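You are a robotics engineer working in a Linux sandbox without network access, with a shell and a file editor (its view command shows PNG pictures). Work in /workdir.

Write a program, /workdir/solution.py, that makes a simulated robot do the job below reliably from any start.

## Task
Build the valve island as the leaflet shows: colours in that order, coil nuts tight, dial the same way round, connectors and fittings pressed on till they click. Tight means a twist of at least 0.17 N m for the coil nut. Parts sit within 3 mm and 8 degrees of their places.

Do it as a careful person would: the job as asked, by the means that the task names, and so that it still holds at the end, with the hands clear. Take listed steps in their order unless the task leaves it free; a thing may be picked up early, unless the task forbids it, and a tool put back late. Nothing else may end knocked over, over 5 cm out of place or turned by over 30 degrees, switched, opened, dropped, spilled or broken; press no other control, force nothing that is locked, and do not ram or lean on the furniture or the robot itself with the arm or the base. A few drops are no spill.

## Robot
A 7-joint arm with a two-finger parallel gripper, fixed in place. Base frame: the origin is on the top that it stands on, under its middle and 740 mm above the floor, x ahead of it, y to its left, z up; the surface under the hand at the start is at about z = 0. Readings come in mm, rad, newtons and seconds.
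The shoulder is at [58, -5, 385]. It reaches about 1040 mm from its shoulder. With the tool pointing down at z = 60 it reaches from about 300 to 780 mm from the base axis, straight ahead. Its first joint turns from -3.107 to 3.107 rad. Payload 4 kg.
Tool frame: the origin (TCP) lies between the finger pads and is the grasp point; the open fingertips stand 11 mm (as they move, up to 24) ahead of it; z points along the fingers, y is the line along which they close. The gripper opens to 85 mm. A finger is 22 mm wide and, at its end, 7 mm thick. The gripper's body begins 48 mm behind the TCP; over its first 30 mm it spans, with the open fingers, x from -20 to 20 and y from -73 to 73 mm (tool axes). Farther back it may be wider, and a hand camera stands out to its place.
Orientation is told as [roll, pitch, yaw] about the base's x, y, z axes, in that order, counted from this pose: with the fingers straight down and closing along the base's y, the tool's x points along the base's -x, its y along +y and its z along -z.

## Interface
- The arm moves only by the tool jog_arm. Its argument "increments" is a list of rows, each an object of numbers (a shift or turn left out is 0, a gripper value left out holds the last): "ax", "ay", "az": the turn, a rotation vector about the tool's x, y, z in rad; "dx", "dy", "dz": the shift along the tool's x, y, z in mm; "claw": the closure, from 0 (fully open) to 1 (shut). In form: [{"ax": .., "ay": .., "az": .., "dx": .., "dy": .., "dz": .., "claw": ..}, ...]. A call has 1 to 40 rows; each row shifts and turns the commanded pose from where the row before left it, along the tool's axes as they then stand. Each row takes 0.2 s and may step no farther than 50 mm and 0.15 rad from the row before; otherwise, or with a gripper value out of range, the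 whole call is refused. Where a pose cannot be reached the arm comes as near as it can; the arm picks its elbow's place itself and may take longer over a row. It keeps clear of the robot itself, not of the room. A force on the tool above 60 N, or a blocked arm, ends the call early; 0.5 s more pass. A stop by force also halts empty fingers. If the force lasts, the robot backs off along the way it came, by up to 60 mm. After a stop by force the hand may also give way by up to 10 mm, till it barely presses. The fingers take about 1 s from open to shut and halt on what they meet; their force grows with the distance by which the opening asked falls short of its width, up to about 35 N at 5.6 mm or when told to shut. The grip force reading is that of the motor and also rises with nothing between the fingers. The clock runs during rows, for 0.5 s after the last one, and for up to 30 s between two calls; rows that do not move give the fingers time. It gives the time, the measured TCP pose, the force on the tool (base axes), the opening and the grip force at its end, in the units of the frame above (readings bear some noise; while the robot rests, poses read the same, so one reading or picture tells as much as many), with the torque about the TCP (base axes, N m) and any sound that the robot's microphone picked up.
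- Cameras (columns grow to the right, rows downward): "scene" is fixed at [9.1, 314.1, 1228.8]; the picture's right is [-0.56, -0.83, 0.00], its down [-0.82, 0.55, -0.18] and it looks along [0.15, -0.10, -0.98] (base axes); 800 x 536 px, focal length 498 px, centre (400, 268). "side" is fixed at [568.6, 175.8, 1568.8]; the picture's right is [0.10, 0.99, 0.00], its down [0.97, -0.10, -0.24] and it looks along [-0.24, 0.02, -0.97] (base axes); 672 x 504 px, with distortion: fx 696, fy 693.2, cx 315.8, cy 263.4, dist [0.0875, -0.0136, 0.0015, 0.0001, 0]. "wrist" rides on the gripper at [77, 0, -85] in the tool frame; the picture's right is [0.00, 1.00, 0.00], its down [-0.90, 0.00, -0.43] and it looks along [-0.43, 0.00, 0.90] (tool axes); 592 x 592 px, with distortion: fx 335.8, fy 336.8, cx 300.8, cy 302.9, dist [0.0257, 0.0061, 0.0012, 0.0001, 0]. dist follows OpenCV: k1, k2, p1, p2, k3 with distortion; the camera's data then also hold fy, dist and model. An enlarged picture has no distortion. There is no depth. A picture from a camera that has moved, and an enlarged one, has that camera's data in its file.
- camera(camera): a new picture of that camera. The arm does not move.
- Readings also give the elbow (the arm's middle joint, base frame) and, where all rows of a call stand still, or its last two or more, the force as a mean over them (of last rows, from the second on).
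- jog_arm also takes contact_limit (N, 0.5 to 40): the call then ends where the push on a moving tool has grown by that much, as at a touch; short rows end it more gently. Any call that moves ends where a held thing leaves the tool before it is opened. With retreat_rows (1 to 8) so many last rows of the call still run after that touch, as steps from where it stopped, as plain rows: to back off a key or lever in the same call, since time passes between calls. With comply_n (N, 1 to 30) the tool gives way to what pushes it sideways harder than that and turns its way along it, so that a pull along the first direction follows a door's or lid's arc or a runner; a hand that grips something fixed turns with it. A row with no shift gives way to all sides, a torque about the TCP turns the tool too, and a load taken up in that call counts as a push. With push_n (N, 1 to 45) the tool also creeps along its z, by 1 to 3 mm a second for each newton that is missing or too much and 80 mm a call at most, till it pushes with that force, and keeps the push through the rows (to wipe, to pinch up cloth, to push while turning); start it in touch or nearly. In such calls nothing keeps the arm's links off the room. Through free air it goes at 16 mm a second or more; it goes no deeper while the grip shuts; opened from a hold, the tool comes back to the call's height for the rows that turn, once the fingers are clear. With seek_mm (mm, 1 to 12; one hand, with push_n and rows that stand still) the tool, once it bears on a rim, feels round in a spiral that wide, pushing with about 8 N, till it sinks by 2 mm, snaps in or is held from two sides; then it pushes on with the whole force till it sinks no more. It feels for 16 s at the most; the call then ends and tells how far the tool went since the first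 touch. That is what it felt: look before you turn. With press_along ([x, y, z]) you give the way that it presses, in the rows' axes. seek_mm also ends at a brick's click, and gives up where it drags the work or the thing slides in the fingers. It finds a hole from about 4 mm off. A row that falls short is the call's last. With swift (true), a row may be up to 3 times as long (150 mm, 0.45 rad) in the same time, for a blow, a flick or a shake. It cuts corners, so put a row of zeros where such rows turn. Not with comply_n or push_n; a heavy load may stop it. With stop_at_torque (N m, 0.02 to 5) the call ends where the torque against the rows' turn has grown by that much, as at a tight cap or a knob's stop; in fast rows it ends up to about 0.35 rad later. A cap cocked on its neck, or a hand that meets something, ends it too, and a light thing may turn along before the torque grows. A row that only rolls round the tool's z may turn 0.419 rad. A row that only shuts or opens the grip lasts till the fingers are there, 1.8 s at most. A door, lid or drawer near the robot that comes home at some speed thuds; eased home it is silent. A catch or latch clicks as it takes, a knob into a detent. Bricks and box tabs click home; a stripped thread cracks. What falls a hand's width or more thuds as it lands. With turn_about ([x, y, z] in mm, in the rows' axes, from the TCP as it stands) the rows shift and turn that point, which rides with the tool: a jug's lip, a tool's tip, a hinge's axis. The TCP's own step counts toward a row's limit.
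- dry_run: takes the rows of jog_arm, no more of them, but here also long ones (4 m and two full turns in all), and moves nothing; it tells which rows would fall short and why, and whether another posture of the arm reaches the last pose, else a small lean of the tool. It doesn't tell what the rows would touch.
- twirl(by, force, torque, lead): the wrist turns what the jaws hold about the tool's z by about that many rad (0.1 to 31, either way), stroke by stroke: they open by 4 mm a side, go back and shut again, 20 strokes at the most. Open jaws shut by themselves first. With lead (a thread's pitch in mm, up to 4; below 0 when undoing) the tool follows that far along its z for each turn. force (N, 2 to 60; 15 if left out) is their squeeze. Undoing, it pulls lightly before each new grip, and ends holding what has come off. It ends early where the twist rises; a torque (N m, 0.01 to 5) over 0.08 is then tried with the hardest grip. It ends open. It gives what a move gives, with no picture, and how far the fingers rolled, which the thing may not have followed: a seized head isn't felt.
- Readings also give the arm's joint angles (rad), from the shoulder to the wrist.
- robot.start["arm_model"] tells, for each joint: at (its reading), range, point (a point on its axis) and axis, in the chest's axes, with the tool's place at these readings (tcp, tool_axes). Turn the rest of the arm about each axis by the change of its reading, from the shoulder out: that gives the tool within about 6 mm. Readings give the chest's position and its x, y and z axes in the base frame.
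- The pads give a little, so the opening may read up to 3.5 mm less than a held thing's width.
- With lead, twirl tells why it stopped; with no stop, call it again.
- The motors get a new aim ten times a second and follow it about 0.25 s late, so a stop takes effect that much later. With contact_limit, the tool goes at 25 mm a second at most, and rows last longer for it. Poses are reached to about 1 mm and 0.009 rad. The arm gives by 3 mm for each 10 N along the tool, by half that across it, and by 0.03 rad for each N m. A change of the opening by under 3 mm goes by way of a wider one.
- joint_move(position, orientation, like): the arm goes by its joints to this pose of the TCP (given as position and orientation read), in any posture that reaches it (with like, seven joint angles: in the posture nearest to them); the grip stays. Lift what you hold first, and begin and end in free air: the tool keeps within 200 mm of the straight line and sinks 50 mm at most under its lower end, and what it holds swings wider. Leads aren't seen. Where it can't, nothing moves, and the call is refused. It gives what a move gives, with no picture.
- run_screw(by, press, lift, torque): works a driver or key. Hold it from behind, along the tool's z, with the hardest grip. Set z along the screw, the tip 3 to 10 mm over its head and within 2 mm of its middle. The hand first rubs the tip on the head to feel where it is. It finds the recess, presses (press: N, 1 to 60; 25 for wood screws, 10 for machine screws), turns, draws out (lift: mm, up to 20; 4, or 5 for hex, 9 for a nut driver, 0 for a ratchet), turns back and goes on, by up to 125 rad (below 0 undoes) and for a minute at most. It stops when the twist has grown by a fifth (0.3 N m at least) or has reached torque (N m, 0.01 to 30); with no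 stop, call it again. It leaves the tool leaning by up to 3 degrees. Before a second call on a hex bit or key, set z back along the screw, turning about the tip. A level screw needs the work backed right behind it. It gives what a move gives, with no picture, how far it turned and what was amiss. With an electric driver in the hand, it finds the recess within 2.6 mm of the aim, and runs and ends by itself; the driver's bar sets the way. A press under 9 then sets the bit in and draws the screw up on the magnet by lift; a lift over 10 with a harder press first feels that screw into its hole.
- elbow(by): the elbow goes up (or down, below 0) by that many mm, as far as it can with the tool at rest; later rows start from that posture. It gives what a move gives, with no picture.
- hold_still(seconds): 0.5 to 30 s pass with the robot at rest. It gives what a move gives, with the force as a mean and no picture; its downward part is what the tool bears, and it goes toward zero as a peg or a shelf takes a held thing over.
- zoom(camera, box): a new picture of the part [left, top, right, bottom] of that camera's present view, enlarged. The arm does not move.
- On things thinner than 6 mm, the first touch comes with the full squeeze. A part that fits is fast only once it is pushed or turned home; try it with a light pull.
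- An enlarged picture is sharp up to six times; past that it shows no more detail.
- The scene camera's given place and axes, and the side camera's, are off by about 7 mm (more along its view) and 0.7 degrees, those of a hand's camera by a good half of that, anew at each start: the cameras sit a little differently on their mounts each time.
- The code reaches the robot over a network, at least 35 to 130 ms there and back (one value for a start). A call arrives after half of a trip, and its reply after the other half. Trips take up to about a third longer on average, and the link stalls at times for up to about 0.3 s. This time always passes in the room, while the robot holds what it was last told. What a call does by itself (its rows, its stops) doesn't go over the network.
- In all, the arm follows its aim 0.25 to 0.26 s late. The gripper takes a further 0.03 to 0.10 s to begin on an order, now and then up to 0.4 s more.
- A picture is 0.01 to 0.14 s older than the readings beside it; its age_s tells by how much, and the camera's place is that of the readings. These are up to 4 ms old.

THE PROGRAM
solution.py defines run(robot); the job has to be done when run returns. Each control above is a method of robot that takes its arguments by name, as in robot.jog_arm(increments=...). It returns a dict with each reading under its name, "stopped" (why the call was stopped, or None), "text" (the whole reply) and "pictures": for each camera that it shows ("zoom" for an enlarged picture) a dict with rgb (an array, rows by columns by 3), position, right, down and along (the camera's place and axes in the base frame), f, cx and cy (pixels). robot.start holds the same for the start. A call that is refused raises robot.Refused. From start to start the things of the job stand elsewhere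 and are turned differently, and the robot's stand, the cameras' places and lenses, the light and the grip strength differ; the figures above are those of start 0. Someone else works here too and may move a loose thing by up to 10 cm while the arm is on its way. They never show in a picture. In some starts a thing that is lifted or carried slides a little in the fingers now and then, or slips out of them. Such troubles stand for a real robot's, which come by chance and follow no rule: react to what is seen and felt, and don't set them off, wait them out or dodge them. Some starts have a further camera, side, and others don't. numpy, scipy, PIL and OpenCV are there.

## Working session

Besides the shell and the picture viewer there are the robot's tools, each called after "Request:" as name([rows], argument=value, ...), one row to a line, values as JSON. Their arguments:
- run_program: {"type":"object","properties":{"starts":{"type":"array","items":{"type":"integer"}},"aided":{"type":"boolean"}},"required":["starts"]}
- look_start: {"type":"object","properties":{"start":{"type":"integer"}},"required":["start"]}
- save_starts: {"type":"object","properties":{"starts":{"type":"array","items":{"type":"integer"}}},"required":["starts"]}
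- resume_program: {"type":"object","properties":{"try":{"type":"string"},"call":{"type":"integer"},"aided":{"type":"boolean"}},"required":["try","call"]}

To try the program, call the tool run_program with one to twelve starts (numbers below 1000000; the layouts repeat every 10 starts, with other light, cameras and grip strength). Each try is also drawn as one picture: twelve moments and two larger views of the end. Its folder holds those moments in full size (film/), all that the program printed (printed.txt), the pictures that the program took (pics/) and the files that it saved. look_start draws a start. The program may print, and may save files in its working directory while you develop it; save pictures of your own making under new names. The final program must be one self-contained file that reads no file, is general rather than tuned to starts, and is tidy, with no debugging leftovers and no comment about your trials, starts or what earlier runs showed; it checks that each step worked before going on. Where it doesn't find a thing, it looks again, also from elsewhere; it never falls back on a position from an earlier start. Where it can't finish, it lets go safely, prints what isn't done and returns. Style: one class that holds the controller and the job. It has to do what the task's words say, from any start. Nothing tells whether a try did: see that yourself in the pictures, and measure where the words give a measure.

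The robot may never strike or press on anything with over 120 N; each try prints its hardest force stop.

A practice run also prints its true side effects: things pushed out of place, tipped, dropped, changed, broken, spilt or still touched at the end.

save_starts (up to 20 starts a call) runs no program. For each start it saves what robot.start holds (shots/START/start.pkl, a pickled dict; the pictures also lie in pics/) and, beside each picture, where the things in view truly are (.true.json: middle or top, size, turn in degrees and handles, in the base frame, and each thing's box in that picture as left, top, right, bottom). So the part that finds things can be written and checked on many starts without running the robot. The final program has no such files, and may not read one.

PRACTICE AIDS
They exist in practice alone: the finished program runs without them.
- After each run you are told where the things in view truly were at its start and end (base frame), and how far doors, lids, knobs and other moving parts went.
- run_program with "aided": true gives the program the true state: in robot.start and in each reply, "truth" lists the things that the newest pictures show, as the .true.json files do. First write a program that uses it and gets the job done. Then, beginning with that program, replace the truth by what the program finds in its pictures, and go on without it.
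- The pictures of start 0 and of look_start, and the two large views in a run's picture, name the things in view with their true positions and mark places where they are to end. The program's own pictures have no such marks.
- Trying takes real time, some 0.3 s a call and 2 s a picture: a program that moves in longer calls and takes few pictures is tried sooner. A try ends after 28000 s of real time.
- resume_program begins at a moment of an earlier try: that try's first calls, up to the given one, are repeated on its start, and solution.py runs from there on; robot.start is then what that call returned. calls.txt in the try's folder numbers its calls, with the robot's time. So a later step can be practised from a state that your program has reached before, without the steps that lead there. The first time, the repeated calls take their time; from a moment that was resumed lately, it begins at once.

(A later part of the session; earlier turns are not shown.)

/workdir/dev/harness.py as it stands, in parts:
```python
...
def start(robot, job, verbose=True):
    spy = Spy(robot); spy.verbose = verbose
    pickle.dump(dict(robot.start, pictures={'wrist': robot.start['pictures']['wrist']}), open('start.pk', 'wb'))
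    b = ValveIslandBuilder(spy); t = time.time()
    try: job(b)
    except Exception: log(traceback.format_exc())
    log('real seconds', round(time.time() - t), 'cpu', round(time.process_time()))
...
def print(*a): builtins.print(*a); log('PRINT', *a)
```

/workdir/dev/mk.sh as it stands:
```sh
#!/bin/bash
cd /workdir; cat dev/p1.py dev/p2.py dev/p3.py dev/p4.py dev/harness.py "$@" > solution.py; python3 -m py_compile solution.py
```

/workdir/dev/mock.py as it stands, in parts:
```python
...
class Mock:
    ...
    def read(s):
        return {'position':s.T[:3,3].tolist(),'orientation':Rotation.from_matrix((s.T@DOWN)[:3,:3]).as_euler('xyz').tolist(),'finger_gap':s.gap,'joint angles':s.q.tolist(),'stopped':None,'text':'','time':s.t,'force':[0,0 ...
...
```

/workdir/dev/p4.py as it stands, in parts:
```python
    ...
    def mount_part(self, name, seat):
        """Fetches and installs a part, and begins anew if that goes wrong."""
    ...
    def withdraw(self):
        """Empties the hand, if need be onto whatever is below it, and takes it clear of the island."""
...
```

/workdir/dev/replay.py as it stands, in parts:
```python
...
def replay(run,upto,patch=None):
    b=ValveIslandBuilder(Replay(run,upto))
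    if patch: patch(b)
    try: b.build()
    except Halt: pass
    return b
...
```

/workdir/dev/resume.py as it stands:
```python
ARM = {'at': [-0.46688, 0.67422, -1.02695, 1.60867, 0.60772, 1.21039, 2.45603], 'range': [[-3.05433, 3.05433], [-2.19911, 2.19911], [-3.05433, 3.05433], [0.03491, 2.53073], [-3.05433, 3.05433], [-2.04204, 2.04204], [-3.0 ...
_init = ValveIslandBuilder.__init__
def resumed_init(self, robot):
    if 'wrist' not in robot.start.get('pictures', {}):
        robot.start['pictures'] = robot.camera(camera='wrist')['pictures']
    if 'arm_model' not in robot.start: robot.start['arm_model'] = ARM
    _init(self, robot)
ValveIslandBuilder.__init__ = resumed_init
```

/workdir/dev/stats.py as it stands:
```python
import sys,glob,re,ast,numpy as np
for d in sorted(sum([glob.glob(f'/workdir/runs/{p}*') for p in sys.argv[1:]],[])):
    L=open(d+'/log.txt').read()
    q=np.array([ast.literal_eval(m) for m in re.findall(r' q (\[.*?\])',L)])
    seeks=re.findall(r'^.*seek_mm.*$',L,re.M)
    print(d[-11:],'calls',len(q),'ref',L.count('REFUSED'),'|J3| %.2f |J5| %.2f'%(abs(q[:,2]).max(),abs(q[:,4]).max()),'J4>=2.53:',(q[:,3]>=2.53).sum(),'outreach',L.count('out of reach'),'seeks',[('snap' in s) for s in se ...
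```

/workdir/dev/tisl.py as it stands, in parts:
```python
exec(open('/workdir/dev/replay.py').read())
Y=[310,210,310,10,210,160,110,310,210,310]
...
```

Request:
run_program(starts=[100,108,109,110,111,112,113,114,115,116,117,118])

```text
start 100: the program ran to its end; ended at 2043 s after 1056 calls; force stops 0; side effects: none; picture: runs/038_start100/film.png
truly, at the start (base frame, mm): valve body middle [174.0, 583.0, 12.0], turned 109.0 degrees; solenoid coil middle [76.0, 306.0, 15.0], turned -141.0 degrees; valve body middle [519.0, 460.0, 12.0], turned -158.0 degrees; solenoid coil middle [365.0, 431.0, 15.0], turned -114.0 degrees; valve body middle [306.0, 654.0, 12.0], turned 171.0 degrees; solenoid coil middle [218.0, 440.0, 15.0], turned -40.0 degrees; valve body middle [373.0, 524.0, 12.0], turned -28.0 degrees; solenoid coil middle [424.0, 684.0, 15.0], turned 15.0 degrees; coil nut middle [379.0, -239.0, 7.0], turned 104.0 degrees; coil connector middle [178.0, 146.0, 13.0], turned -12.0 degrees; coil nut middle [489.0, -114.0, 7.0], turned -155.0 degrees; coil connector middle [68.0, -192.0, 13.0], turned 30.0 degrees; coil nut middle [222.0, -257.0, 7.0], turned 163.0 degrees; coil connector middle [407.0, -49.0, 13.0], turned -68.0 degrees; coil nut middle [322.0, -290.0, 7.0], turned 68.0 degrees; coil connector middle [157.0, -175.0, 13.0], turned 78.0 degrees
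truly, at the end (base frame, mm): valve body middle [287.0, 310.0, 50.0], turned -90.0 degrees; solenoid coil middle [287.0, 310.0, 77.0], turned -90.0 degrees; valve body middle [287.0, 256.0, 50.0], turned -90.0 degrees; solenoid coil middle [287.0, 256.0, 77.0], turned -90.0 degrees; valve body middle [287.0, 202.0, 50.0], turned -90.0 degrees; solenoid coil middle [287.0, 202.0, 77.0], turned -90.0 degrees; valve body middle [287.0, 148.0, 50.0], turned -90.0 degrees; solenoid coil middle [287.0, 148.0, 77.0], turned -90.0 degrees; coil nut middle [302.0, 256.0, 99.0], turned 117.0 degrees; coil connector middle [265.0, 310.0, 89.0], turned -90.0 degrees; coil nut middle [302.0, 310.0, 99.0], turned 175.0 degrees; coil connector middle [265.0, 148.0, 90.0], turned -90.0 degrees; coil nut middle [302.0, 148.0, 99.0], turned -154.0 degrees; coil connector middle [265.0, 256.0, 89.0], turned -90.0 degrees; coil nut middle [302.0, 202.0, 99.0], turned 96.0 degrees; coil connector middle [265.0, 202.0, 89.0], turned -91.0 degrees
The valve island is built.

start 108: the program ran to its end; ended at 2017 s after 1069 calls; force stops 0; side effects: none; picture: runs/038_start108/film.png
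truly, at the start (base frame, mm): valve body middle [533.0, 447.0, 12.0], turned -149.0 degrees; solenoid coil middle [428.0, 115.0, 15.0], turned -41.0 degrees; valve body middle [441.0, 368.0, 12.0], turned 60.0 degrees; solenoid coil middle [184.0, 300.0, 15.0], turned 131.0 degrees; valve body middle [157.0, 395.0, 12.0], turned -52.0 degrees; solenoid coil middle [331.0, 503.0, 15.0], turned -7.0 degrees; valve body middle [299.0, 399.0, 12.0], turned 153.0 degrees; solenoid coil middle [361.0, 651.0, 15.0], turned -120.0 degrees; coil nut middle [122.0, -268.0, 7.0], turned 59.0 degrees; coil connector middle [373.0, -252.0, 13.0], turned -126.0 degrees; coil nut middle [397.0, -162.0, 7.0], turned -177.0 degrees; coil connector middle [393.0, -90.0, 13.0], turned 155.0 degrees; coil nut middle [452.0, -377.0, 7.0], turned -173.0 degrees; coil connector middle [293.0, -254.0, 13.0], turned -143.0 degrees; coil nut middle [466.0, -292.0, 7.0], turned -116.0 degrees; coil connector middle [43.0, -171.0, 13.0], turned 125.0 degrees
truly, at the end (base frame, mm): valve body middle [287.0, 210.0, 50.0], turned -90.0 degrees; solenoid coil middle [288.0, 210.0, 77.0], turned -90.0 degrees; valve body middle [287.0, 156.0, 50.0], turned -90.0 degrees; solenoid coil middle [287.0, 156.0, 77.0], turned -90.0 degrees; valve body middle [287.0, 102.0, 50.0], turned -90.0 degrees; solenoid coil middle [287.0, 102.0, 77.0], turned -90.0 degrees; valve body middle [288.0, 48.0, 50.0], turned -90.0 degrees; solenoid coil middle [287.0, 48.0, 77.0], turned -90.0 degrees; coil nut middle [302.0, 156.0, 99.0], turned 148.0 degrees; coil connector middle [265.0, 48.0, 90.0], turned -90.0 degrees; coil nut middle [302.0, 210.0, 99.0], turned -163.0 degrees; coil connector middle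 [266.0, 210.0, 90.0], turned -90.0 degrees; coil nut middle [302.0, 48.0, 99.0], turned -146.0 degrees; coil connector middle [265.0, 102.0, 90.0], turned -90.0 degrees; coil nut middle [302.0, 102.0, 99.0], turned -102.0 degrees; coil connector middle [265.0, 157.0, 89.0], turned -90.0 degrees
coil: it slipped out of the fingers
nut: it slipped out of the fingers
The valve island is built.

start 109: the program ran to its end; ended at 2010 s after 1049 calls; force stops 0; side effects: none; picture: runs/038_start109/film.png
truly, at the start (base frame, mm): valve body middle [346.0, 618.0, 12.0], turned 134.0 degrees; solenoid coil middle [462.0, 420.0, 15.0], turned -31.0 degrees; valve body middle [191.0, 603.0, 12.0], turned -13.0 degrees; solenoid coil middle [142.0, 379.0, 15.0], turned 120.0 degrees; valve body middle [262.0, 424.0, 12.0], turned 8.0 degrees; solenoid coil middle [320.0, 429.0, 15.0], turned -5.0 degrees; valve body middle [542.0, 514.0, 12.0], turned 60.0 degrees; solenoid coil middle [314.0, 527.0, 15.0], turned -29.0 degrees; coil nut middle [63.0, -276.0, 7.0], turned 16.0 degrees; coil connector middle [179.0, 148.0, 13.0], turned -128.0 degrees; coil nut middle [402.0, 211.0, 7.0], turned 124.0 degrees; coil nut middle [424.0, -118.0, 7.0], turned -134.0 degrees; coil connector middle [310.0, -277.0, 13.0], turned -102.0 degrees; coil nut middle [321.0, -87.0, 7.0], turned -91.0 degrees; coil connector middle [383.0, 9.0, 13.0], turned -9.0 degrees; bronze silencer middle [466.0, -307.0, 17.0], turned -39.0 degrees
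truly, at the end (base frame, mm): valve body middle [288.0, 310.0, 50.0], turned -90.0 degrees; solenoid coil middle [287.0, 202.0, 77.0], turned -90.0 degrees; valve body middle [288.0, 256.0, 50.0], turned -90.0 degrees; solenoid coil middle [287.0, 310.0, 77.0], turned -90.0 degrees; valve body middle [287.0, 202.0, 50.0], turned -90.0 degrees; solenoid coil middle [287.0, 256.0, 77.0], turned -90.0 degrees; valve body middle [287.0, 148.0, 50.0], turned -90.0 degrees; solenoid coil middle [287.0, 148.0, 77.0], turned -90.0 degrees; coil nut middle [302.0, 148.0, 99.0], turned 90.0 degrees; coil connector middle [265.0, 256.0, 89.0], turned -90.0 degrees; coil nut middle [302.0, 310.0, 99.0], turned 80.0 degrees; coil connector middle [265.0, 310.0, 89.0], turned -90.0 degrees; coil nut middle [302.0, 202.0, 99.0], turned -135.0 degrees; coil connector middle [265.0, 202.0, 89.0], turned -90.0 degrees; coil nut middle [302.0, 256.0, 99.0], turned -92.0 degrees; coil connector middle [265.0, 148.0, 90.0], turned -90.0 degrees
The valve island is built.

start 110: the program ran to its end; ended at 2314 s after 1168 calls; force stops 0; side effects: none; picture: runs/038_start110/film.png
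truly, at the start (base frame, mm): valve body middle [174.0, 583.0, 12.0], turned 109.0 degrees; solenoid coil middle [76.0, 306.0, 15.0], turned -141.0 degrees; valve body middle [519.0, 459.0, 12.0], turned -158.0 degrees; solenoid coil middle [365.0, 431.0, 15.0], turned -114.0 degrees; valve body middle [306.0, 654.0, 12.0], turned 171.0 degrees; solenoid coil middle [218.0, 440.0, 15.0], turned -40.0 degrees; valve body middle [373.0, 524.0, 12.0], turned -28.0 degrees; solenoid coil middle [424.0, 684.0, 15.0], turned 15.0 degrees; coil nut middle [379.0, -239.0, 7.0], turned 104.0 degrees; coil connector middle [178.0, 146.0, 13.0], turned -12.0 degrees; coil nut middle [489.0, -114.0, 7.0], turned -155.0 degrees; coil connector middle [68.0, -192.0, 13.0], turned 30.0 degrees; coil nut middle [222.0, -257.0, 7.0], turned 163.0 degrees; coil connector middle [407.0, -49.0, 13.0], turned -68.0 degrees; coil nut middle [322.0, -290.0, 7.0], turned 68.0 degrees; coil connector middle [157.0, -175.0, 13.0], turned 78.0 degrees
truly, at the end (base frame, mm): valve body middle [287.0, 310.0, 50.0], turned -90.0 degrees; solenoid coil middle [287.0, 310.0, 77.0], turned -90.0 degrees; valve body middle [287.0, 256.0, 50.0], turned -92.0 degrees; solenoid coil middle [287.0, 256.0, 77.0], turned -92.0 degrees; valve body middle [287.0, 202.0, 50.0], turned -90.0 degrees; solenoid coil middle [287.0, 202.0, 77.0], turned -90.0 degrees; valve body middle [288.0, 148.0, 50.0], turned -90.0 degrees; solenoid coil middle [287.0, 148.0, 77.0], turned -90.0 degrees; coil nut middle [302.0, 148.0, 99.0], turned 114.0 degrees; coil connector middle [265.0, 310.0, 89.0], turned -90.0 degrees; coil nut middle [302.0, 310.0, 99.0], turned -175.0 degrees; coil connector middle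 [265.0, 149.0, 89.0], turned -90.0 degrees; coil nut middle [302.0, 256.0, 99.0], turned -159.0 degrees; coil connector middle [265.0, 257.0, 89.0], turned -90.0 degrees; coil nut middle [302.0, 202.0, 99.0], turned 84.0 degrees; coil connector middle [265.0, 202.0, 89.0], turned -90.0 degrees
yellow body: it lies badly in the fingers
coil: it slipped out of the fingers
connector: it slipped out of the fingers
The valve island is built.

start 111: the program ran to its end; ended at 1874 s after 986 calls; force stops 0; side effects: none; picture: runs/038_start111/film.png
truly, at the start (base frame, mm): valve body middle [373.0, 597.0, 12.0], turned 51.0 degrees; solenoid coil middle [477.0, 467.0, 15.0], turned 96.0 degrees; valve body middle [271.0, 647.0, 12.0], turned -174.0 degrees; solenoid coil middle [250.0, 409.0, 15.0], turned -45.0 degrees; valve body middle [133.0, 429.0, 12.0], turned -152.0 degrees; solenoid coil middle [317.0, 323.0, 15.0], turned 85.0 degrees; valve body middle [413.0, 178.0, 12.0], turned 111.0 degrees; solenoid coil middle [369.0, 438.0, 15.0], turned 76.0 degrees; coil nut middle [168.0, -311.0, 7.0], turned -113.0 degrees; coil connector middle [463.0, -438.0, 13.0], turned -63.0 degrees; coil nut middle [447.0, -222.0, 7.0], turned 135.0 degrees; coil connector middle [448.0, 3.0, 13.0], turned -91.0 degrees; coil nut middle [260.0, -196.0, 7.0], turned 133.0 degrees; coil connector middle [385.0, -266.0, 13.0], turned 114.0 degrees; coil nut middle [376.0, -324.0, 7.0], turned -31.0 degrees; coil connector middle [147.0, -501.0, 13.0], turned -95.0 degrees
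truly, at the end (base frame, mm): valve body middle [288.0, 210.0, 50.0], turned -90.0 degrees; solenoid coil middle [288.0, 48.0, 77.0], turned -90.0 degrees; valve body middle [287.0, 155.0, 50.0], turned -90.0 degrees; solenoid coil middle [287.0, 156.0, 77.0], turned -90.0 degrees; valve body middle [287.0, 101.0, 50.0], turned -90.0 degrees; solenoid coil middle [287.0, 210.0, 77.0], turned -90.0 degrees; valve body middle [287.0, 48.0, 50.0], turned -90.0 degrees; solenoid coil middle [287.0, 102.0, 77.0], turned -90.0 degrees; coil nut middle [302.0, 156.0, 99.0], turned -57.0 degrees; coil connector middle [265.0, 102.0, 89.0], turned -90.0 degrees; coil nut middle [302.0, 102.0, 99.0], turned 147.0 degrees; coil connector middle [265.0, 210.0, 89.0], turned -90.0 degrees; coil nut middle [302.0, 210.0, 99.0], turned 159.0 degrees; coil connector middle [265.0, 156.0, 89.0], turned -90.0 degrees; coil nut middle [302.0, 48.0, 99.0], turned -4.0 degrees; coil connector middle [265.0, 48.0, 90.0], turned -90.0 degrees
red body: it is no longer where it was seen
The valve island is built.

start 112: the program ran to its end; ended at 2239 s after 1183 calls; force stops 0; side effects: none; picture: runs/038_start112/film.png
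truly, at the start (base frame, mm): valve body middle [136.0, 571.0, 12.0], turned -140.0 degrees; solenoid coil middle [377.0, 400.0, 15.0], turned -92.0 degrees; valve body middle [375.0, 488.0, 12.0], turned 57.0 degrees; solenoid coil middle [179.0, 403.0, 15.0], turned 6.0 degrees; valve body middle [208.0, 649.0, 12.0], turned -83.0 degrees; solenoid coil middle [559.0, 639.0, 15.0], turned 104.0 degrees; valve body middle [529.0, 447.0, 12.0], turned -50.0 degrees; solenoid coil middle [386.0, 197.0, 15.0], turned 72.0 degrees; coil nut middle [250.0, -146.0, 7.0], turned -127.0 degrees; coil connector middle [363.0, -226.0, 13.0], turned 16.0 degrees; coil nut middle [456.0, -272.0, 7.0], turned -129.0 degrees; coil connector middle [546.0, -243.0, 13.0], turned -93.0 degrees; coil nut middle [250.0, -208.0, 7.0], turned -76.0 degrees; coil connector middle [378.0, 108.0, 13.0], turned -3.0 degrees; coil nut middle [115.0, -276.0, 7.0], turned -43.0 degrees; coil connector middle [145.0, -33.0, 13.0], turned -30.0 degrees
truly, at the end (base frame, mm): valve body middle [287.0, 310.0, 50.0], turned -90.0 degrees; solenoid coil middle [287.0, 256.0, 77.0], turned -90.0 degrees; valve body middle [288.0, 256.0, 50.0], turned -90.0 degrees; solenoid coil middle [287.0, 202.0, 77.0], turned -90.0 degrees; valve body middle [288.0, 202.0, 50.0], turned -90.0 degrees; solenoid coil middle [288.0, 148.0, 77.0], turned -90.0 degrees; valve body middle [287.0, 148.0, 50.0], turned -90.0 degrees; solenoid coil middle [288.0, 310.0, 77.0], turned -90.0 degrees; coil nut middle [302.0, 202.0, 99.0], turned -144.0 degrees; coil connector middle [265.0, 202.0, 89.0], turned -90.0 degrees; coil nut middle [302.0, 310.0, 99.0], turned -116.0 degrees; coil connector middle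 [266.0, 148.0, 90.0], turned -90.0 degrees; coil nut middle [302.0, 148.0, 99.0], turned -53.0 degrees; coil connector middle [265.0, 256.0, 90.0], turned -90.0 degrees; coil nut middle [302.0, 256.0, 99.0], turned 15.0 degrees; coil connector middle [266.0, 310.0, 90.0], turned -90.0 degrees
connector: it slipped out of the fingers
silencer: it slipped out of the fingers
The valve island is built.

start 113: the program ran to its end; ended at 1998 s after 1034 calls; force stops 0; side effects: none; picture: runs/038_start113/film.png
truly, at the start (base frame, mm): valve body middle [199.0, 392.0, 12.0], turned 133.0 degrees; solenoid coil middle [247.0, 291.0, 15.0], turned -74.0 degrees; valve body middle [386.0, 63.0, 12.0], turned -42.0 degrees; solenoid coil middle [192.0, 71.0, 15.0], turned -175.0 degrees; valve body middle [133.0, 248.0, 12.0], turned 173.0 degrees; solenoid coil middle [406.0, -101.0, 15.0], turned 147.0 degrees; valve body middle [343.0, 189.0, 12.0], turned 43.0 degrees; solenoid coil middle [458.0, 361.0, 15.0], turned 20.0 degrees; coil nut middle [421.0, -223.0, 7.0], turned -54.0 degrees; coil connector middle [395.0, -313.0, 13.0], turned 6.0 degrees; coil nut middle [163.0, -497.0, 7.0], turned 102.0 degrees; coil connector middle [384.0, -559.0, 13.0], turned 138.0 degrees; coil nut middle [160.0, -290.0, 7.0], turned -49.0 degrees; coil connector middle [333.0, -383.0, 13.0], turned -111.0 degrees; coil nut middle [470.0, -392.0, 7.0], turned 23.0 degrees; coil connector middle [323.0, -638.0, 13.0], turned 3.0 degrees
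truly, at the end (base frame, mm): valve body middle [287.0, 10.0, 50.0], turned -90.0 degrees; solenoid coil middle [287.0, -98.0, 77.0], turned -90.0 degrees; valve body middle [287.0, -44.0, 50.0], turned -90.0 degrees; solenoid coil middle [287.0, -44.0, 77.0], turned -90.0 degrees; valve body middle [287.0, -98.0, 50.0], turned -90.0 degrees; solenoid coil middle [287.0, 10.0, 77.0], turned -90.0 degrees; valve body middle [287.0, -152.0, 50.0], turned -90.0 degrees; solenoid coil middle [287.0, -152.0, 77.0], turned -90.0 degrees; coil nut middle [302.0, 10.0, 99.0], turned -40.0 degrees; coil connector middle [265.0, 10.0, 90.0], turned -90.0 degrees; coil nut middle [302.0, -152.0, 99.0], turned 159.0 degrees; coil connector middle [265.0, -152.0, 90.0], turned -90.0 degrees; coil nut middle [302.0, -44.0, 99.0], turned -1.0 degrees; coil connector middle [265.0, -44.0, 89.0], turned -91.0 degrees; coil nut middle [302.0, -98.0, 99.0], turned 81.0 degrees; coil connector middle [265.0, -98.0, 90.0], turned -90.0 degrees
coil: it is no longer where it was seen
The valve island is built.

start 114: the program ran to its end; ended at 2552 s after 1338 calls; force stops 0; side effects: none; picture: runs/038_start114/film.png
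truly, at the start (base frame, mm): valve body middle [241.0, 381.0, 12.0], turned 27.0 degrees; solenoid coil middle [158.0, 293.0, 15.0], turned 79.0 degrees; valve body middle [410.0, 257.0, 12.0], turned -167.0 degrees; solenoid coil middle [145.0, 473.0, 15.0], turned 73.0 degrees; valve body middle [281.0, 530.0, 12.0], turned 16.0 degrees; solenoid coil middle [396.0, 421.0, 15.0], turned -159.0 degrees; valve body middle [505.0, 519.0, 12.0], turned -171.0 degrees; solenoid coil middle [335.0, 334.0, 15.0], turned 125.0 degrees; coil nut middle [390.0, -33.0, 7.0], turned 97.0 degrees; coil connector middle [573.0, -219.0, 13.0], turned -54.0 degrees; coil nut middle [383.0, -116.0, 7.0], turned 163.0 degrees; coil connector middle [388.0, 42.0, 13.0], turned 74.0 degrees; coil nut middle [173.0, -309.0, 7.0], turned -89.0 degrees; coil connector middle [558.0, -371.0, 13.0], turned 129.0 degrees; coil nut middle [262.0, -377.0, 7.0], turned 36.0 degrees; coil connector middle [381.0, -193.0, 13.0], turned -61.0 degrees
truly, at the end (base frame, mm): valve body middle [287.0, 210.0, 50.0], turned -90.0 degrees; solenoid coil middle [287.0, 210.0, 77.0], turned -90.0 degrees; valve body middle [287.0, 156.0, 50.0], turned -90.0 degrees; solenoid coil middle [287.0, 48.0, 77.0], turned -90.0 degrees; valve body middle [287.0, 102.0, 50.0], turned -90.0 degrees; solenoid coil middle [288.0, 102.0, 77.0], turned -90.0 degrees; valve body middle [288.0, 48.0, 50.0], turned -90.0 degrees; solenoid coil middle [287.0, 156.0, 77.0], turned -90.0 degrees; coil nut middle [302.0, 210.0, 99.0], turned 80.0 degrees; coil connector middle [266.0, 102.0, 90.0], turned -90.0 degrees; coil nut middle [302.0, 156.0, 99.0], turned 144.0 degrees; coil connector middle [265.0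, 210.0, 89.0], turned -90.0 degrees; coil nut middle [302.0, 102.0, 99.0], turned -65.0 degrees; coil connector middle [266.0, 48.0, 90.0], turned -90.0 degrees; coil nut middle [302.0, 48.0, 99.0], turned 76.0 degrees; coil connector middle [265.0, 156.0, 89.0], turned -90.0 degrees
blue body: it is no longer where it was seen
yellow body: it slipped out of the fingers
coil: it slipped out of the fingers
coil: it slipped out of the fingers
nut: it lies badly in the fingers
silencer: it slipped out of the fingers
silencer: it slipped out of the fingers
silencer: it slipped out of the fingers
The valve island is built.

start 115: the program ran to its end; ended at 2304 s after 1195 calls; force stops 0; side effects: none; picture: runs/038_start115/film.png
truly, at the start (base frame, mm): valve body middle [111.0, 525.0, 12.0], turned -78.0 degrees; solenoid coil middle [246.0, 516.0, 15.0], turned 9.0 degrees; valve body middle [373.0, 409.0, 12.0], turned -42.0 degrees; solenoid coil middle [482.0, 501.0, 15.0], turned -155.0 degrees; valve body middle [443.0, 257.0, 12.0], turned 31.0 degrees; solenoid coil middle [370.0, 75.0, 15.0], turned -175.0 degrees; valve body middle [14.0, 363.0, 12.0], turned -31.0 degrees; solenoid coil middle [247.0, 383.0, 15.0], turned 119.0 degrees; coil nut middle [325.0, -459.0, 7.0], turned -172.0 degrees; coil connector middle [254.0, -219.0, 13.0], turned -6.0 degrees; coil nut middle [209.0, -127.0, 7.0], turned 149.0 degrees; coil connector middle [503.0, -484.0, 13.0], turned -65.0 degrees; coil nut middle [388.0, -392.0, 7.0], turned 132.0 degrees; coil connector middle [159.0, -431.0, 13.0], turned 176.0 degrees; coil nut middle [307.0, -235.0, 7.0], turned -35.0 degrees; coil connector middle [363.0, -256.0, 13.0],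 turned -24.0 degrees
truly, at the end (base frame, mm): valve body middle [287.0, 160.0, 50.0], turned -90.0 degrees; solenoid coil middle [287.0, 52.0, 77.0], turned -90.0 degrees; valve body middle [287.0, 106.0, 50.0], turned -90.0 degrees; solenoid coil middle [287.0, -2.0, 77.0], turned -90.0 degrees; valve body middle [287.0, 52.0, 50.0], turned -90.0 degrees; solenoid coil middle [287.0, 160.0, 77.0], turned -90.0 degrees; valve body middle [287.0, -2.0, 50.0], turned -90.0 degrees; solenoid coil middle [287.0, 106.0, 77.0], turned -90.0 degrees; coil nut middle [302.0, 52.0, 99.0], turned -126.0 degrees; coil connector middle [265.0, 160.0, 89.0], turned -90.0 degrees; coil nut middle [302.0, 106.0, 99.0], turned 135.0 degrees; coil connector middle [265.0, -2.0, 90.0], turned -90.0 degrees; coil nut middle [302.0, -2.0, 99.0], turned 163.0 degrees; coil connector middle [265.0, 52.0, 90.0], turned -90.0 degrees; coil nut middle [302.0, 160.0, 99.0], turned -89.0 degrees; coil connector middle [265.0, 106.0, 89.0], turned -90.0 degrees
coil: it slipped out of the fingers
nut: it slipped out of the fingers
The valve island is built.

start 116: the program ran to its end; ended at 1997 s after 1024 calls; force stops 0; side effects: none; picture: runs/038_start116/film.png
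truly, at the start (base frame, mm): valve body middle [155.0, 518.0, 12.0], turned 129.0 degrees; solenoid coil middle [406.0, -20.0, 15.0], turned 84.0 degrees; valve body middle [407.0, 92.0, 12.0], turned 61.0 degrees; solenoid coil middle [91.0, 242.0, 15.0], turned -50.0 degrees; valve body middle [308.0, 442.0, 12.0], turned 64.0 degrees; solenoid coil middle [198.0, 370.0, 15.0], turned 116.0 degrees; valve body middle [609.0, 272.0, 12.0], turned 83.0 degrees; solenoid coil middle [321.0, 235.0, 15.0], turned 156.0 degrees; coil nut middle [363.0, -359.0, 7.0], turned 140.0 degrees; coil connector middle [415.0, -358.0, 13.0], turned 48.0 degrees; coil nut middle [153.0, -183.0, 7.0], turned 18.0 degrees; coil connector middle [514.0, -409.0, 13.0], turned -101.0 degrees; coil nut middle [273.0, -453.0, 7.0], turned 111.0 degrees; coil connector middle [111.0, -326.0, 13.0], turned -68.0 degrees; coil nut middle [120.0, -390.0, 7.0], turned 85.0 degrees; coil connector middle [409.0, -482.0, 13.0], turned -124.0 degrees
truly, at the end (base frame, mm): valve body middle [287.0, 110.0, 50.0], turned -90.0 degrees; solenoid coil middle [287.0, 110.0, 77.0], turned -90.0 degrees; valve body middle [287.0, 56.0, 50.0], turned -90.0 degrees; solenoid coil middle [287.0, 2.0, 77.0], turned -90.0 degrees; valve body middle [287.0, 2.0, 50.0], turned -90.0 degrees; solenoid coil middle [287.0, -52.0, 77.0], turned -90.0 degrees; valve body middle [287.0, -52.0, 50.0], turned -90.0 degrees; solenoid coil middle [287.0, 56.0, 77.0], turned -90.0 degrees; coil nut middle [302.0, 110.0, 99.0], turned 166.0 degrees; coil connector middle [265.0, 110.0, 90.0], turned -90.0 degrees; coil nut middle [302.0, -52.0, 99.0], turned -1.0 degrees; coil connector middle [265.0, 2.0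, 90.0], turned -90.0 degrees; coil nut middle [302.0, 2.0, 99.0], turned 148.0 degrees; coil connector middle [265.0, 56.0, 90.0], turned -90.0 degrees; coil nut middle [302.0, 56.0, 99.0], turned 145.0 degrees; coil connector middle [265.0, -52.0, 90.0], turned -90.0 degrees
The valve island is built.

start 117: the program ran to its end; ended at 2119 s after 1112 calls; force stops 0; side effects: none; picture: runs/038_start117/film.png
truly, at the start (base frame, mm): valve body middle [162.0, 608.0, 12.0], turned -40.0 degrees; solenoid coil middle [185.0, 409.0, 15.0], turned 160.0 degrees; valve body middle [159.0, 249.0, 12.0], turned 24.0 degrees; solenoid coil middle [290.0, 680.0, 15.0], turned -114.0 degrees; valve body middle [403.0, 611.0, 12.0], turned -95.0 degrees; solenoid coil middle [455.0, 536.0, 15.0], turned 6.0 degrees; valve body middle [322.0, 496.0, 12.0], turned -61.0 degrees; solenoid coil middle [428.0, 345.0, 15.0], turned 174.0 degrees; coil nut middle [258.0, -221.0, 7.0], turned -125.0 degrees; coil connector middle [416.0, 270.0, 13.0], turned -79.0 degrees; coil nut middle [278.0, -103.0, 7.0], turned -59.0 degrees; coil connector middle [505.0, -252.0, 13.0], turned -35.0 degrees; coil nut middle [567.0, -105.0, 7.0], turned 120.0 degrees; coil connector middle [286.0, -166.0, 13.0], turned -115.0 degrees; coil nut middle [347.0, -225.0, 7.0], turned 31.0 degrees; coil connector middle [456.0, -134.0, 13.0], turned -157.0 degrees
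truly, at the end (base frame, mm): valve body middle [288.0, 310.0, 50.0], turned -90.0 degrees; solenoid coil middle [287.0, 256.0, 77.0], turned -90.0 degrees; valve body middle [287.0, 256.0, 50.0], turned -90.0 degrees; solenoid coil middle [287.0, 148.0, 77.0], turned -90.0 degrees; valve body middle [288.0, 202.0, 50.0], turned -90.0 degrees; solenoid coil middle [288.0, 202.0, 77.0], turned -90.0 degrees; valve body middle [288.0, 148.0, 50.0], turned -90.0 degrees; solenoid coil middle [288.0, 310.0, 77.0], turned -90.0 degrees; coil nut middle [302.0, 310.0, 99.0], turned -100.0 degrees; coil connector middle [266.0, 310.0, 89.0], turned -90.0 degrees; coil nut middle [302.0, 148.0, 99.0], turned -51.0 degrees; coil connector middle [265.0, 148.0, 90.0], turned -90.0 degrees; coil nut middle [302.0, 256.0, 99.0], turned -141.0 degrees; coil connector middle [265.0, 256.0, 90.0], turned -91.0 degrees; coil nut middle [302.0, 202.0, 99.0], turned 55.0 degrees; coil connector middle [266.0, 202.0, 89.0], turned -90.0 degrees
red body: it is no longer where it was seen
nut: it slipped out of the fingers
The valve island is built.

start 118: the program ran to its end; ended at 1937 s after 999 calls; force stops 0; side effects: none; picture: runs/038_start118/film.png
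truly, at the start (base frame, mm): valve body middle [533.0, 447.0, 12.0], turned -149.0 degrees; solenoid coil middle [428.0, 115.0, 15.0], turned -41.0 degrees; valve body middle [441.0, 368.0, 12.0], turned 60.0 degrees; solenoid coil middle [184.0, 300.0, 15.0], turned 131.0 degrees; valve body middle [157.0, 395.0, 12.0], turned -52.0 degrees; solenoid coil middle [331.0, 503.0, 15.0], turned -7.0 degrees; valve body middle [299.0, 399.0, 12.0], turned 153.0 degrees; solenoid coil middle [361.0, 651.0, 15.0], turned -120.0 degrees; coil nut middle [122.0, -268.0, 7.0], turned 59.0 degrees; coil connector middle [373.0, -252.0, 13.0], turned -126.0 degrees; coil nut middle [397.0, -162.0, 7.0], turned -177.0 degrees; coil connector middle [393.0, -90.0, 13.0], turned 155.0 degrees; coil nut middle [452.0, -377.0, 7.0], turned -173.0 degrees; coil connector middle [293.0, -254.0, 13.0], turned -143.0 degrees; coil nut middle [466.0, -292.0, 7.0], turned -116.0 degrees; coil connector middle [43.0, -171.0, 13.0], turned 125.0 degrees
truly, at the end (base frame, mm): valve body middle [287.0, 209.0, 50.0], turned -90.0 degrees; solenoid coil middle [287.0, 210.0, 77.0], turned -90.0 degrees; valve body middle [288.0, 156.0, 50.0], turned -90.0 degrees; solenoid coil middle [287.0, 156.0, 77.0], turned -90.0 degrees; valve body middle [288.0, 102.0, 50.0], turned -90.0 degrees; solenoid coil middle [287.0, 102.0, 77.0], turned -90.0 degrees; valve body middle [287.0, 48.0, 50.0], turned -90.0 degrees; solenoid coil middle [287.0, 48.0, 77.0], turned -90.0 degrees; coil nut middle [302.0, 156.0, 99.0], turned 120.0 degrees; coil connector middle [265.0, 48.0, 90.0], turned -90.0 degrees; coil nut middle [302.0, 210.0, 99.0], turned -160.0 degrees; coil connector middle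 [265.0, 210.0, 89.0], turned -90.0 degrees; coil nut middle [302.0, 48.0, 99.0], turned -143.0 degrees; coil connector middle [265.0, 102.0, 90.0], turned -90.0 degrees; coil nut middle [302.0, 102.0, 99.0], turned -100.0 degrees; coil connector middle [265.0, 156.0, 89.0], turned -89.0 degrees
The valve island is built.
```

```bash
cd /workdir; python3 dev/stats.py 038 | cut -c1-200; grep -v '^   [0-9]' runs/038_start100/log.txt | grep -A9 "===== ('coil" | grep -E 'located|lying|move|confirm|take' | cut -c1-130 | head -24; awk '{print $2}' /tmp/tmove.txt | sort | uniq -c; grep FAIL /tmp/tmove.txt | cut -c1-170; ls runs/038_start110
```

```text
38_start100 calls 885 ref 0 |J3| 0.85 |J5| 0.65 J4>=2.53: 0 outreach 0 seeks [True, True, False] clicks 8 nuts 4 F60 0 prints 0
38_start108 calls 899 ref 0 |J3| 0.97 |J5| 1.46 J4>=2.53: 0 outreach 0 seeks [True] clicks 8 nuts 4 F60 0 prints 2
38_start109 calls 883 ref 1 |J3| 0.98 |J5| 1.41 J4>=2.53: 0 outreach 0 seeks [True] clicks 8 nuts 4 F60 0 prints 0
38_start110 calls 974 ref 0 |J3| 1.04 |J5| 1.45 J4>=2.53: 0 outreach 0 seeks [True, True, True, True, True, True] clicks 8 nuts 4 F60 0 prints 3
38_start111 calls 829 ref 0 |J3| 0.72 |J5| 1.39 J4>=2.53: 0 outreach 0 seeks [True, True] clicks 8 nuts 4 F60 0 prints 1
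38_start112 calls 983 ref 0 |J3| 0.98 |J5| 1.45 J4>=2.53: 0 outreach 0 seeks [] clicks 8 nuts 4 F60 0 prints 2
38_start113 calls 866 ref 0 |J3| 0.96 |J5| 0.94 J4>=2.53: 4 outreach 0 seeks [True] clicks 8 nuts 4 F60 0 prints 1
38_start114 calls 1102 ref 0 |J3| 0.97 |J5| 1.13 J4>=2.53: 0 outreach 0 seeks [True, True, True] clicks 8 nuts 4 F60 0 prints 8
38_start115 calls 1002 ref 0 |J3| 0.91 |J5| 1.35 J4>=2.53: 23 outreach 0 seeks [True, True, True] clicks 8 nuts 4 F60 0 prints 2
38_start116 calls 864 ref 0 |J3| 0.88 |J5| 0.71 J4>=2.53: 15 outreach 0 seeks [] clicks 8 nuts 4 F60 0 prints 0
38_start117 calls 928 ref 0 |J3| 0.80 |J5| 0.88 J4>=2.53: 0 outreach 0 seeks [True] clicks 8 nuts 4 F60 0 prints 2
38_start118 calls 848 ref 0 |J3| 0.94 |J5| 1.46 J4>=2.53: 0 outreach 0 seeks [True, True] clicks 8 nuts 4 F60 0 prints 0
located ('coil', None) [ 84.85 294.88   0.     0.     0.   -51.21] 0.66 0.1
take [ 81.72 298.78  33.69   0.    -0.   128.79] hold [ -5.     0.    33.69   0.    -0.   180.  ]
confirm [0.07 0.15 0.   0.   0.   0.04] 0.84
confirm [ 0.16 -0.27  0.    0.    0.    0.01] 0.89
located ('coil', None) [378.44 424.64   0.     0.     0.   -24.06] 0.74 0.2
take [373.87 426.68  33.69   0.    -0.   155.94] hold [ -5.     0.    33.69   0.    -0.   180.  ]
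confirm [-0.03 -0.05  0.    0.    0.   -0.34] 0.87
confirm [ 0.07 -0.14  0.    0.    0.    0.02] 0.88
located ('coil', None) [227.68 451.52   0.     0.     0.    49.89] 0.74 0.3
take [ 224.46  447.7    33.69   -0.     -0.   -130.11] hold [ -5.     0.    33.69   0.    -0.   180.  ]
confirm [-0.1  -0.17  0.    0.    0.    0.08] 0.82
confirm [-0.21  0.08  0.    0.    0.   -0.01] 0.86
located ('coil', None) [420.08 698.51   0.     0.     0.   104.86] 0.66 0.4
move [422.35 689.96  29.97  11.06  14.38 -74.56] lean 0.29 width 28 to tilt 0.0
confirm [-0.09  0.33  0.    0.    0.    0.35] 0.7
confirm [ 0.18  0.    0.    0.    0.   -0.05] 0.73
located ('coil', None) [262.96 484.48   0.     0.     0.    59.77] 0.75 0.3
take [ 260.45  480.16   33.69   -0.     -0.   -120.23] hold [ -5.     0.    33.69   0.    -0.   180.  ]
      1 FAIL
    297 ok
    401 open
623 FAIL there is no room to set it down body L 7 [112. 174.] tilt 0.0 {'stand': 44} 1 picks 26s 
0079a.pk
0083b.pk
0086b.pk
0093c.pk
0101a.pk
0105b.pk
0108b.pk
0115c.pk
0121d.pk
0128a.pk
0132b.pk
0135b.pk
0143c.pk
0149d.pk
0156a.pk
0160b.pk
0163b.pk
0171c.pk
0177d.pk
0184a.pk
0188b.pk
0191b.pk
0199c.pk
0204c.pk
0212a.pk
0216b.pk
0219b.pk
0226c.pk
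0232d.pk
0239a.pk
0243b.pk
0246b.pk
0258a.pk
0261e.pk
0266b.pk
0269b.pk
0277c.pk
0286a.pk
0289e.pk
0293b.pk
0296b.pk
0303c.pk
0309d.pk
0316a.pk
0320e.pk
0324b.pk
0327b.pk
0334c.pk
0340d.pk
0347a.pk
0350e.pk
0354b.pk
0357b.pk
0364c.pk
0370d.pk
0378a.pk
0381e.pk
0388b.pk
0391b.pk
0397c.pk
0405a.pk
0408e.pk
0412b.pk
0415b.pk
0422c.pk
0428d.pk
0435a.pk
0439b.pk
0442b.pk
0450c.pk
0531d.pk
0537a.pk
0541b.pk
0544b.pk
0552c.pk
0641d.pk
0647a.pk
0651b.pk
0654b.pk
0662c.pk
0743d.pk
0748a.pk
0752b.pk
0755b.pk
0763c.pk
0768c.pk
0849d.pk
0854a.pk
0858b.pk
0861b.pk
0868c.pk
0883d.pk
0892a.pk
0896b.pk
0899b.pk
0906c.pk
0914d.pk
0922a.pk
0929b.pk
0932b.pk
0944a.pk
0947e.pk
0953b.pk
0956b.pk
0964c.pk
0972d.pk
0979a.pk
0982e.pk
0986b.pk
0989b.pk
0994c.pk
1002a.pk
1006e.pk
1013b.pk
1016b.pk
1024c.pk
1032d.pk
1039a.pk
1043b.pk
1046b.pk
1053c.pk
1061d.pk
1066a.pk
1070b.pk
1073b.pk
1081c.pk
1089d.pk
1096a.pk
1100b.pk
1103b.pk
1110c.pk
1120d.pk
1125a.pk
1129b.pk
1132b.pk
1137c.pk
1145a.pk
1149b.pk
1152b.pk
1159c.pk
1167d.pk
calls.txt
film
film.png
log.txt
pics
printed.txt
replies.pk
solution.py
start.pk
```

```bash
cd /workdir; grep -l "pickle.load\|b64" dev/e*.py; wc -c dev/e8.py dev/e9.py dev/e10.py dev/e11.py; cut -c1-200 dev/e9.py | head -30; grep -n "===== ('coil" runs/037_start100/log.txt; grep -n -m3 -B3 "^move" runs/037_start100/log.txt | cut -c1-150
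```

```text
1727 dev/e8.py
1466 dev/e9.py
 989 dev/e10.py
1547 dev/e11.py
5729 total
def nut_yaw(b):
    b.robot.camera(camera="wrist")
    for t in b.robot.truth or []:
        if isinstance(t, dict) and t.get('name') == 'coil nut' and t['centre'][2] > 60: return t['yaw']
def job(b):
    b.take_stock()
    b.steps = [b.steps[i] for i in (0, 4, 8)] + b.steps
    stroke = b.stroke
    def probe(centred, reach, gap, twist):
        if gap:
            r = stroke(centred, reach, gap, twist)
            if r: log('TT light stop', nut_yaw(b))
            return r
        b.open_to(31.5); b.glide(centred @ turn(z=-0.6), 2); b.open_to(0)
        log('TT closed', nut_yaw(b), b.reading['grasp_force'])
        for k in range(22):
            b.glide(b.aim @ turn(z=0.03)); ts = [b.reading['ft_torque'][2]]
            for _ in range(3): b.rest(); ts.append(b.reading['ft_torque'][2])
            log('TT q', round(np.degrees(yaw_of(b.pose)), 1), 'T', round(np.mean(ts), 3), 'nut', nut_yaw(b))
        for tw in (0.28, 0.22, 0.19):
            log('TT stroke', tw, stroke(centred, 0.6, 0, tw), nut_yaw(b))
        for rep in range(3):
            b.open_to(31.5); b.glide(centred @ turn(z=-0.8), 2); b.open_to(0)
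            b.reading = b.robot.jog_arm(increments=[{'az': 0.4}] * 4, stop_at_torque=0.28); b.aim = b.pose
            log('TT fast', bool(b.reading['stopped']), nut_yaw(b))
        return True
    b.stroke = probe
    for _ in range(3):
        b.mount_part(*b.steps[0]); b.steps.pop(0)
    b.withdraw()
205:===== ('coil', None) 390.3 323
251:===== ('coil', None) 481.5 387
282:===== ('coil', None) 521.1 419
59-   79 hold_still 0 {'seconds': 0.5} t 161.6 [202.6, 131.5, 131.9] [-0.004, 0.447, -0.389] F [0.7, 0.6, -0.4] T [0.0, 0.03, -0.03] gap 85.0 0.1 q [0
60-located ('connector', None) [179.12 149.49   0.     0.     0.    78.25] 0.77 0.4
61-alone (('connector', None), np.float64(0.5))
62:move [183.01 144.59  32.84   1.73  16.82 -11.67] lean 0.29 width 30 to tilt 0.0
--
297-   291 hold_still 0 {'seconds': 0.5} t 559.8 [136.2, 231.0, 132.4] [0.002, 0.447, 0.0] F [0.0, -0.2, -0.6] T [0.04, 0.01, -0.01] gap 85.3 0.0 q [0
298-located ('coil', None) [120.72 202.08   0.     0.     0.   -59.48] 0.68 1.1
299-alone None
300:move [120.06 219.11  24.1   -7.49  27.45  29.9 ] lean 0.49 width 64 to tilt 0.0
--
314-   306 hold_still 0 {'seconds': 0.5} t 579.1 [142.7, 220.3, 132.6] [-0.148, 0.38, -0.45] F [-0.3, 0.0, -0.6] T [-0.02, 0.0, 0.0] gap 85.4 0.1 q [0
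315-located ('coil', None) [120.36 201.67   0.     0.     0.   -59.8 ] 0.67 0.9
316-alone (('coil', None), np.float64(1.0))
317:move [119.79 218.69  24.1   -7.41  27.47  29.58] lean 0.49 width 64 to tilt 0.0
```

View /workdir/runs/038_start110/film.png

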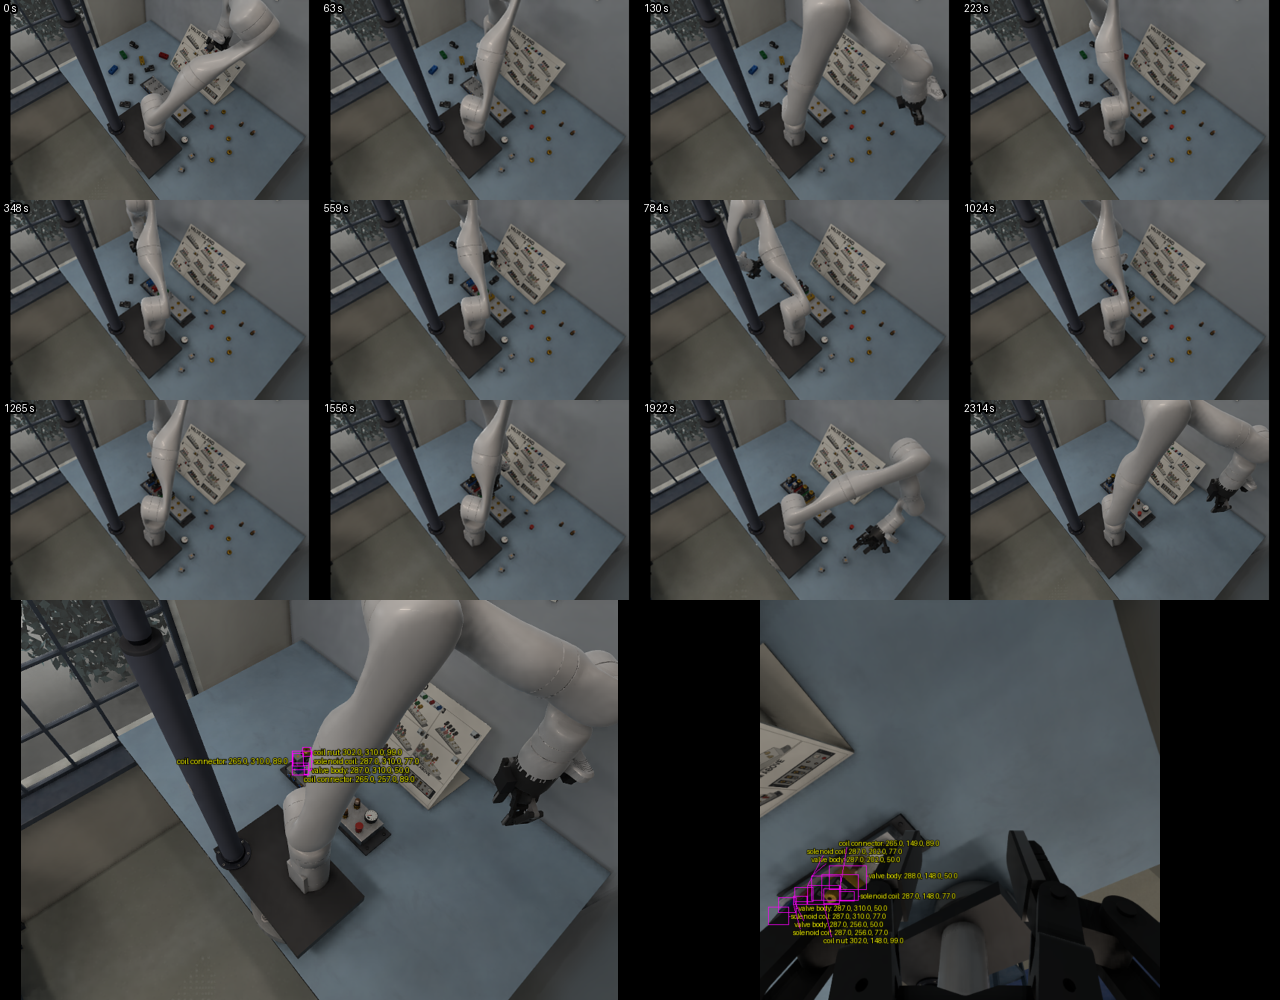

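```bash
cd /workdir; sed -n 283,297p runs/037_start100/log.txt | cut -c1-110; cat > /tmp/mkres.py <<'E'
import os,sys,base64,zlib
os.environ['VER']='_037'
exec(open('/workdir/dev/replay.py').read())
b=replay('037_start100',int(sys.argv[1]))
st={k:v for k,v in vars(b).items() if k not in('robot','reading','lens','aim') and not callable(v)}
print(len(b.steps),b.load,b.robot.n)
blob=base64.b64encode(zlib.compress(pickle.dumps(st))).decode()
open('/workdir/dev/e12.py','w').write(f'''import base64, zlib
STATE = "{blob}"
def job(b):
    vars(b).update(pickle.loads(zlib.decompress(base64.b64decode(STATE))))
    b.mount_part(*b.steps[0]); b.steps.pop(0)
    b.withdraw()
def run(robot): start(robot, job)
''')
E
python3 /tmp/mkres.py 291; dev/mk.sh dev/resume.py dev/e12.py; sed -n 288,292p runs/037_start100/calls.txt | cut -c1-100
```

```text
   276 joint_move 0  t 522.6 [297.2, 256.4, 170.5] [0.0, 0.003, 3.14] F [0.7, -0.8, -0.2] T [0.02, 0.06, 0.0] 
   277 joint_move 0  t 533.0 [144.2, 217.7, 170.0] [-0.002, 0.44, 0.004] F [0.1, 0.6, 0.0] T [0.02, -0.02, -0.
   278 joint_move 0  t 534.2 [144.0, 218.0, 131.9] [-0.002, 0.441, 0.004] F [0.5, -0.4, 0.8] T [0.01, -0.02, -
   279 jog_arm 1  t 535.6 [144.2, 218.1, 132.0] [-0.002, 0.44, 0.004] F [-0.2, 0.8, -0.5] T [0.0, 0.01, 0.01] 
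   280 hold_still 0 {'seconds': 0.5} t 536.6 [144.1, 218.1, 132.0] [-0.002, 0.44, 0.004] F [0.2, -0.6, -0.7] T
located ('coil', None) [108.33 230.73   0.     0.     0.    29.92] 0.34 1.4
   283 joint_move 0  t 539.4 [143.8, 218.3, 169.7] [-0.002, 0.44, 0.004] F [-0.3, -0.2, 0.5] T [0.02, 0.01, -0
   284 joint_move 0  t 542.6 [93.5, 290.8, 169.9] [-0.791, 0.324, 0.215] F [-1.0, -0.1, 0.4] T [-0.02, 0.02, 0
   285 joint_move 0  t 543.8 [92.4, 290.2, 80.1] [-0.792, 0.326, 0.213] F [-0.2, -0.7, -1.3] T [0.0, 0.02, 0.0
   286 hold_still 0 {'seconds': 0.5} t 544.9 [92.6, 290.1, 80.7] [-0.789, 0.326, 0.214] F [0.5, -0.1, -0.9] T 
lying [ 113.56  213.11   29.9  -156.05   89.71    0.  ] 3.14 0.5
   288 joint_move 0  t 554.4 [92.5, 289.8, 170.6] [-0.787, 0.325, 0.215] F [-0.7, -1.0, -0.5] T [0.05, 0.01, 0
   289 joint_move 0  t 557.6 [136.2, 230.6, 169.9] [0.002, 0.448, 0.0] F [0.3, -0.3, -0.4] T [0.03, -0.01, -0.
   290 joint_move 0  t 558.7 [136.0, 230.8, 132.2] [0.002, 0.448, 0.0] F [-0.7, 0.7, 0.5] T [-0.01, 0.02, 0.0]
   291 hold_still 0 {'seconds': 0.5} t 559.8 [136.2, 231.0, 132.4] [0.002, 0.447, 0.0] F [0.0, -0.2, -0.6] T [
coil: it is no longer where it was seen
14 None 292
288 554.4 s joint_move
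289 557.6 s joint_move
290 558.7 s joint_move
291 559.8 s hold_still
292 559.9 s camera
```

Request:
resume_program(try="037_start100", call=291)

```text
start 100: the program crashed; ended at 560 s after 0 calls; force stops 0; side effects: none; picture: runs/039_start100/film.png
truly, at the start (base frame, mm): valve body middle [174.0, 583.0, 12.0], turned 109.0 degrees; solenoid coil middle [76.0, 306.0, 15.0], turned -141.0 degrees; valve body middle [519.0, 460.0, 12.0], turned -158.0 degrees; solenoid coil middle [365.0, 431.0, 15.0], turned -114.0 degrees; valve body middle [306.0, 654.0, 12.0], turned 171.0 degrees; solenoid coil middle [218.0, 440.0, 15.0], turned -40.0 degrees; valve body middle [373.0, 524.0, 12.0], turned -28.0 degrees; solenoid coil middle [424.0, 684.0, 15.0], turned 15.0 degrees; coil nut middle [379.0, -239.0, 7.0], turned 104.0 degrees; coil connector middle [178.0, 146.0, 13.0], turned -12.0 degrees; coil nut middle [489.0, -114.0, 7.0], turned -155.0 degrees; coil connector middle [68.0, -192.0, 13.0], turned 30.0 degrees; coil nut middle [222.0, -257.0, 7.0], turned 163.0 degrees; coil connector middle [407.0, -49.0, 13.0], turned -68.0 degrees; coil nut middle [322.0, -290.0, 7.0], turned 68.0 degrees; coil connector middle [157.0, -175.0, 13.0], turned 78.0 degrees
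truly, at the end (base frame, mm): valve body middle [287.0, 310.0, 50.0], turned -90.0 degrees; solenoid coil middle [113.0, 215.0, 15.0], turned -150.0 degrees; valve body middle [287.0, 256.0, 50.0], turned -90.0 degrees; solenoid coil middle [287.0, 256.0, 77.0], turned -90.0 degrees; valve body middle [287.0, 202.0, 50.0], turned -90.0 degrees; solenoid coil middle [287.0, 310.0, 77.0], turned -90.0 degrees; valve body middle [287.0, 148.0, 50.0], turned -90.0 degrees; solenoid coil middle [424.0, 684.0, 15.0], turned 15.0 degrees; coil nut middle [379.0, -239.0, 7.0], turned 104.0 degrees; coil connector middle [416.0, 75.0, 13.0], turned -165.0 degrees; coil nut middle [489.0, -114.0, 7.0], turned -155.0 degrees; coil connector middle [68.0, -192.0, 13.0], turned 30.0 degrees; coil nut middle [222.0, -257.0, 7.0], turned 163.0 degrees; coil connector middle [407.0, -49.0, 13.0], turned -68.0 degrees; coil nut middle [322.0, -290.0, 7.0], turned 68.0 degrees; coil connector middle [157.0, -175.0, 13.0], turned 78.0 degrees
Traceback (most recent call last):
  File "solution.py", line 1733, in run
    def run(robot): start(robot, job)
                    ~~~~~^^^^^^^^^^^^
  File "solution.py", line 1700, in start
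    pickle.dump(dict(robot.start, pictures={'wrist': robot.start['pictures']['wrist']}), open('start.pk', 'wb'))
                                                     ~~~~~~~~~~~~~~~~~~~~~~~^^^^^^^^^
KeyError: 'wrist'
```

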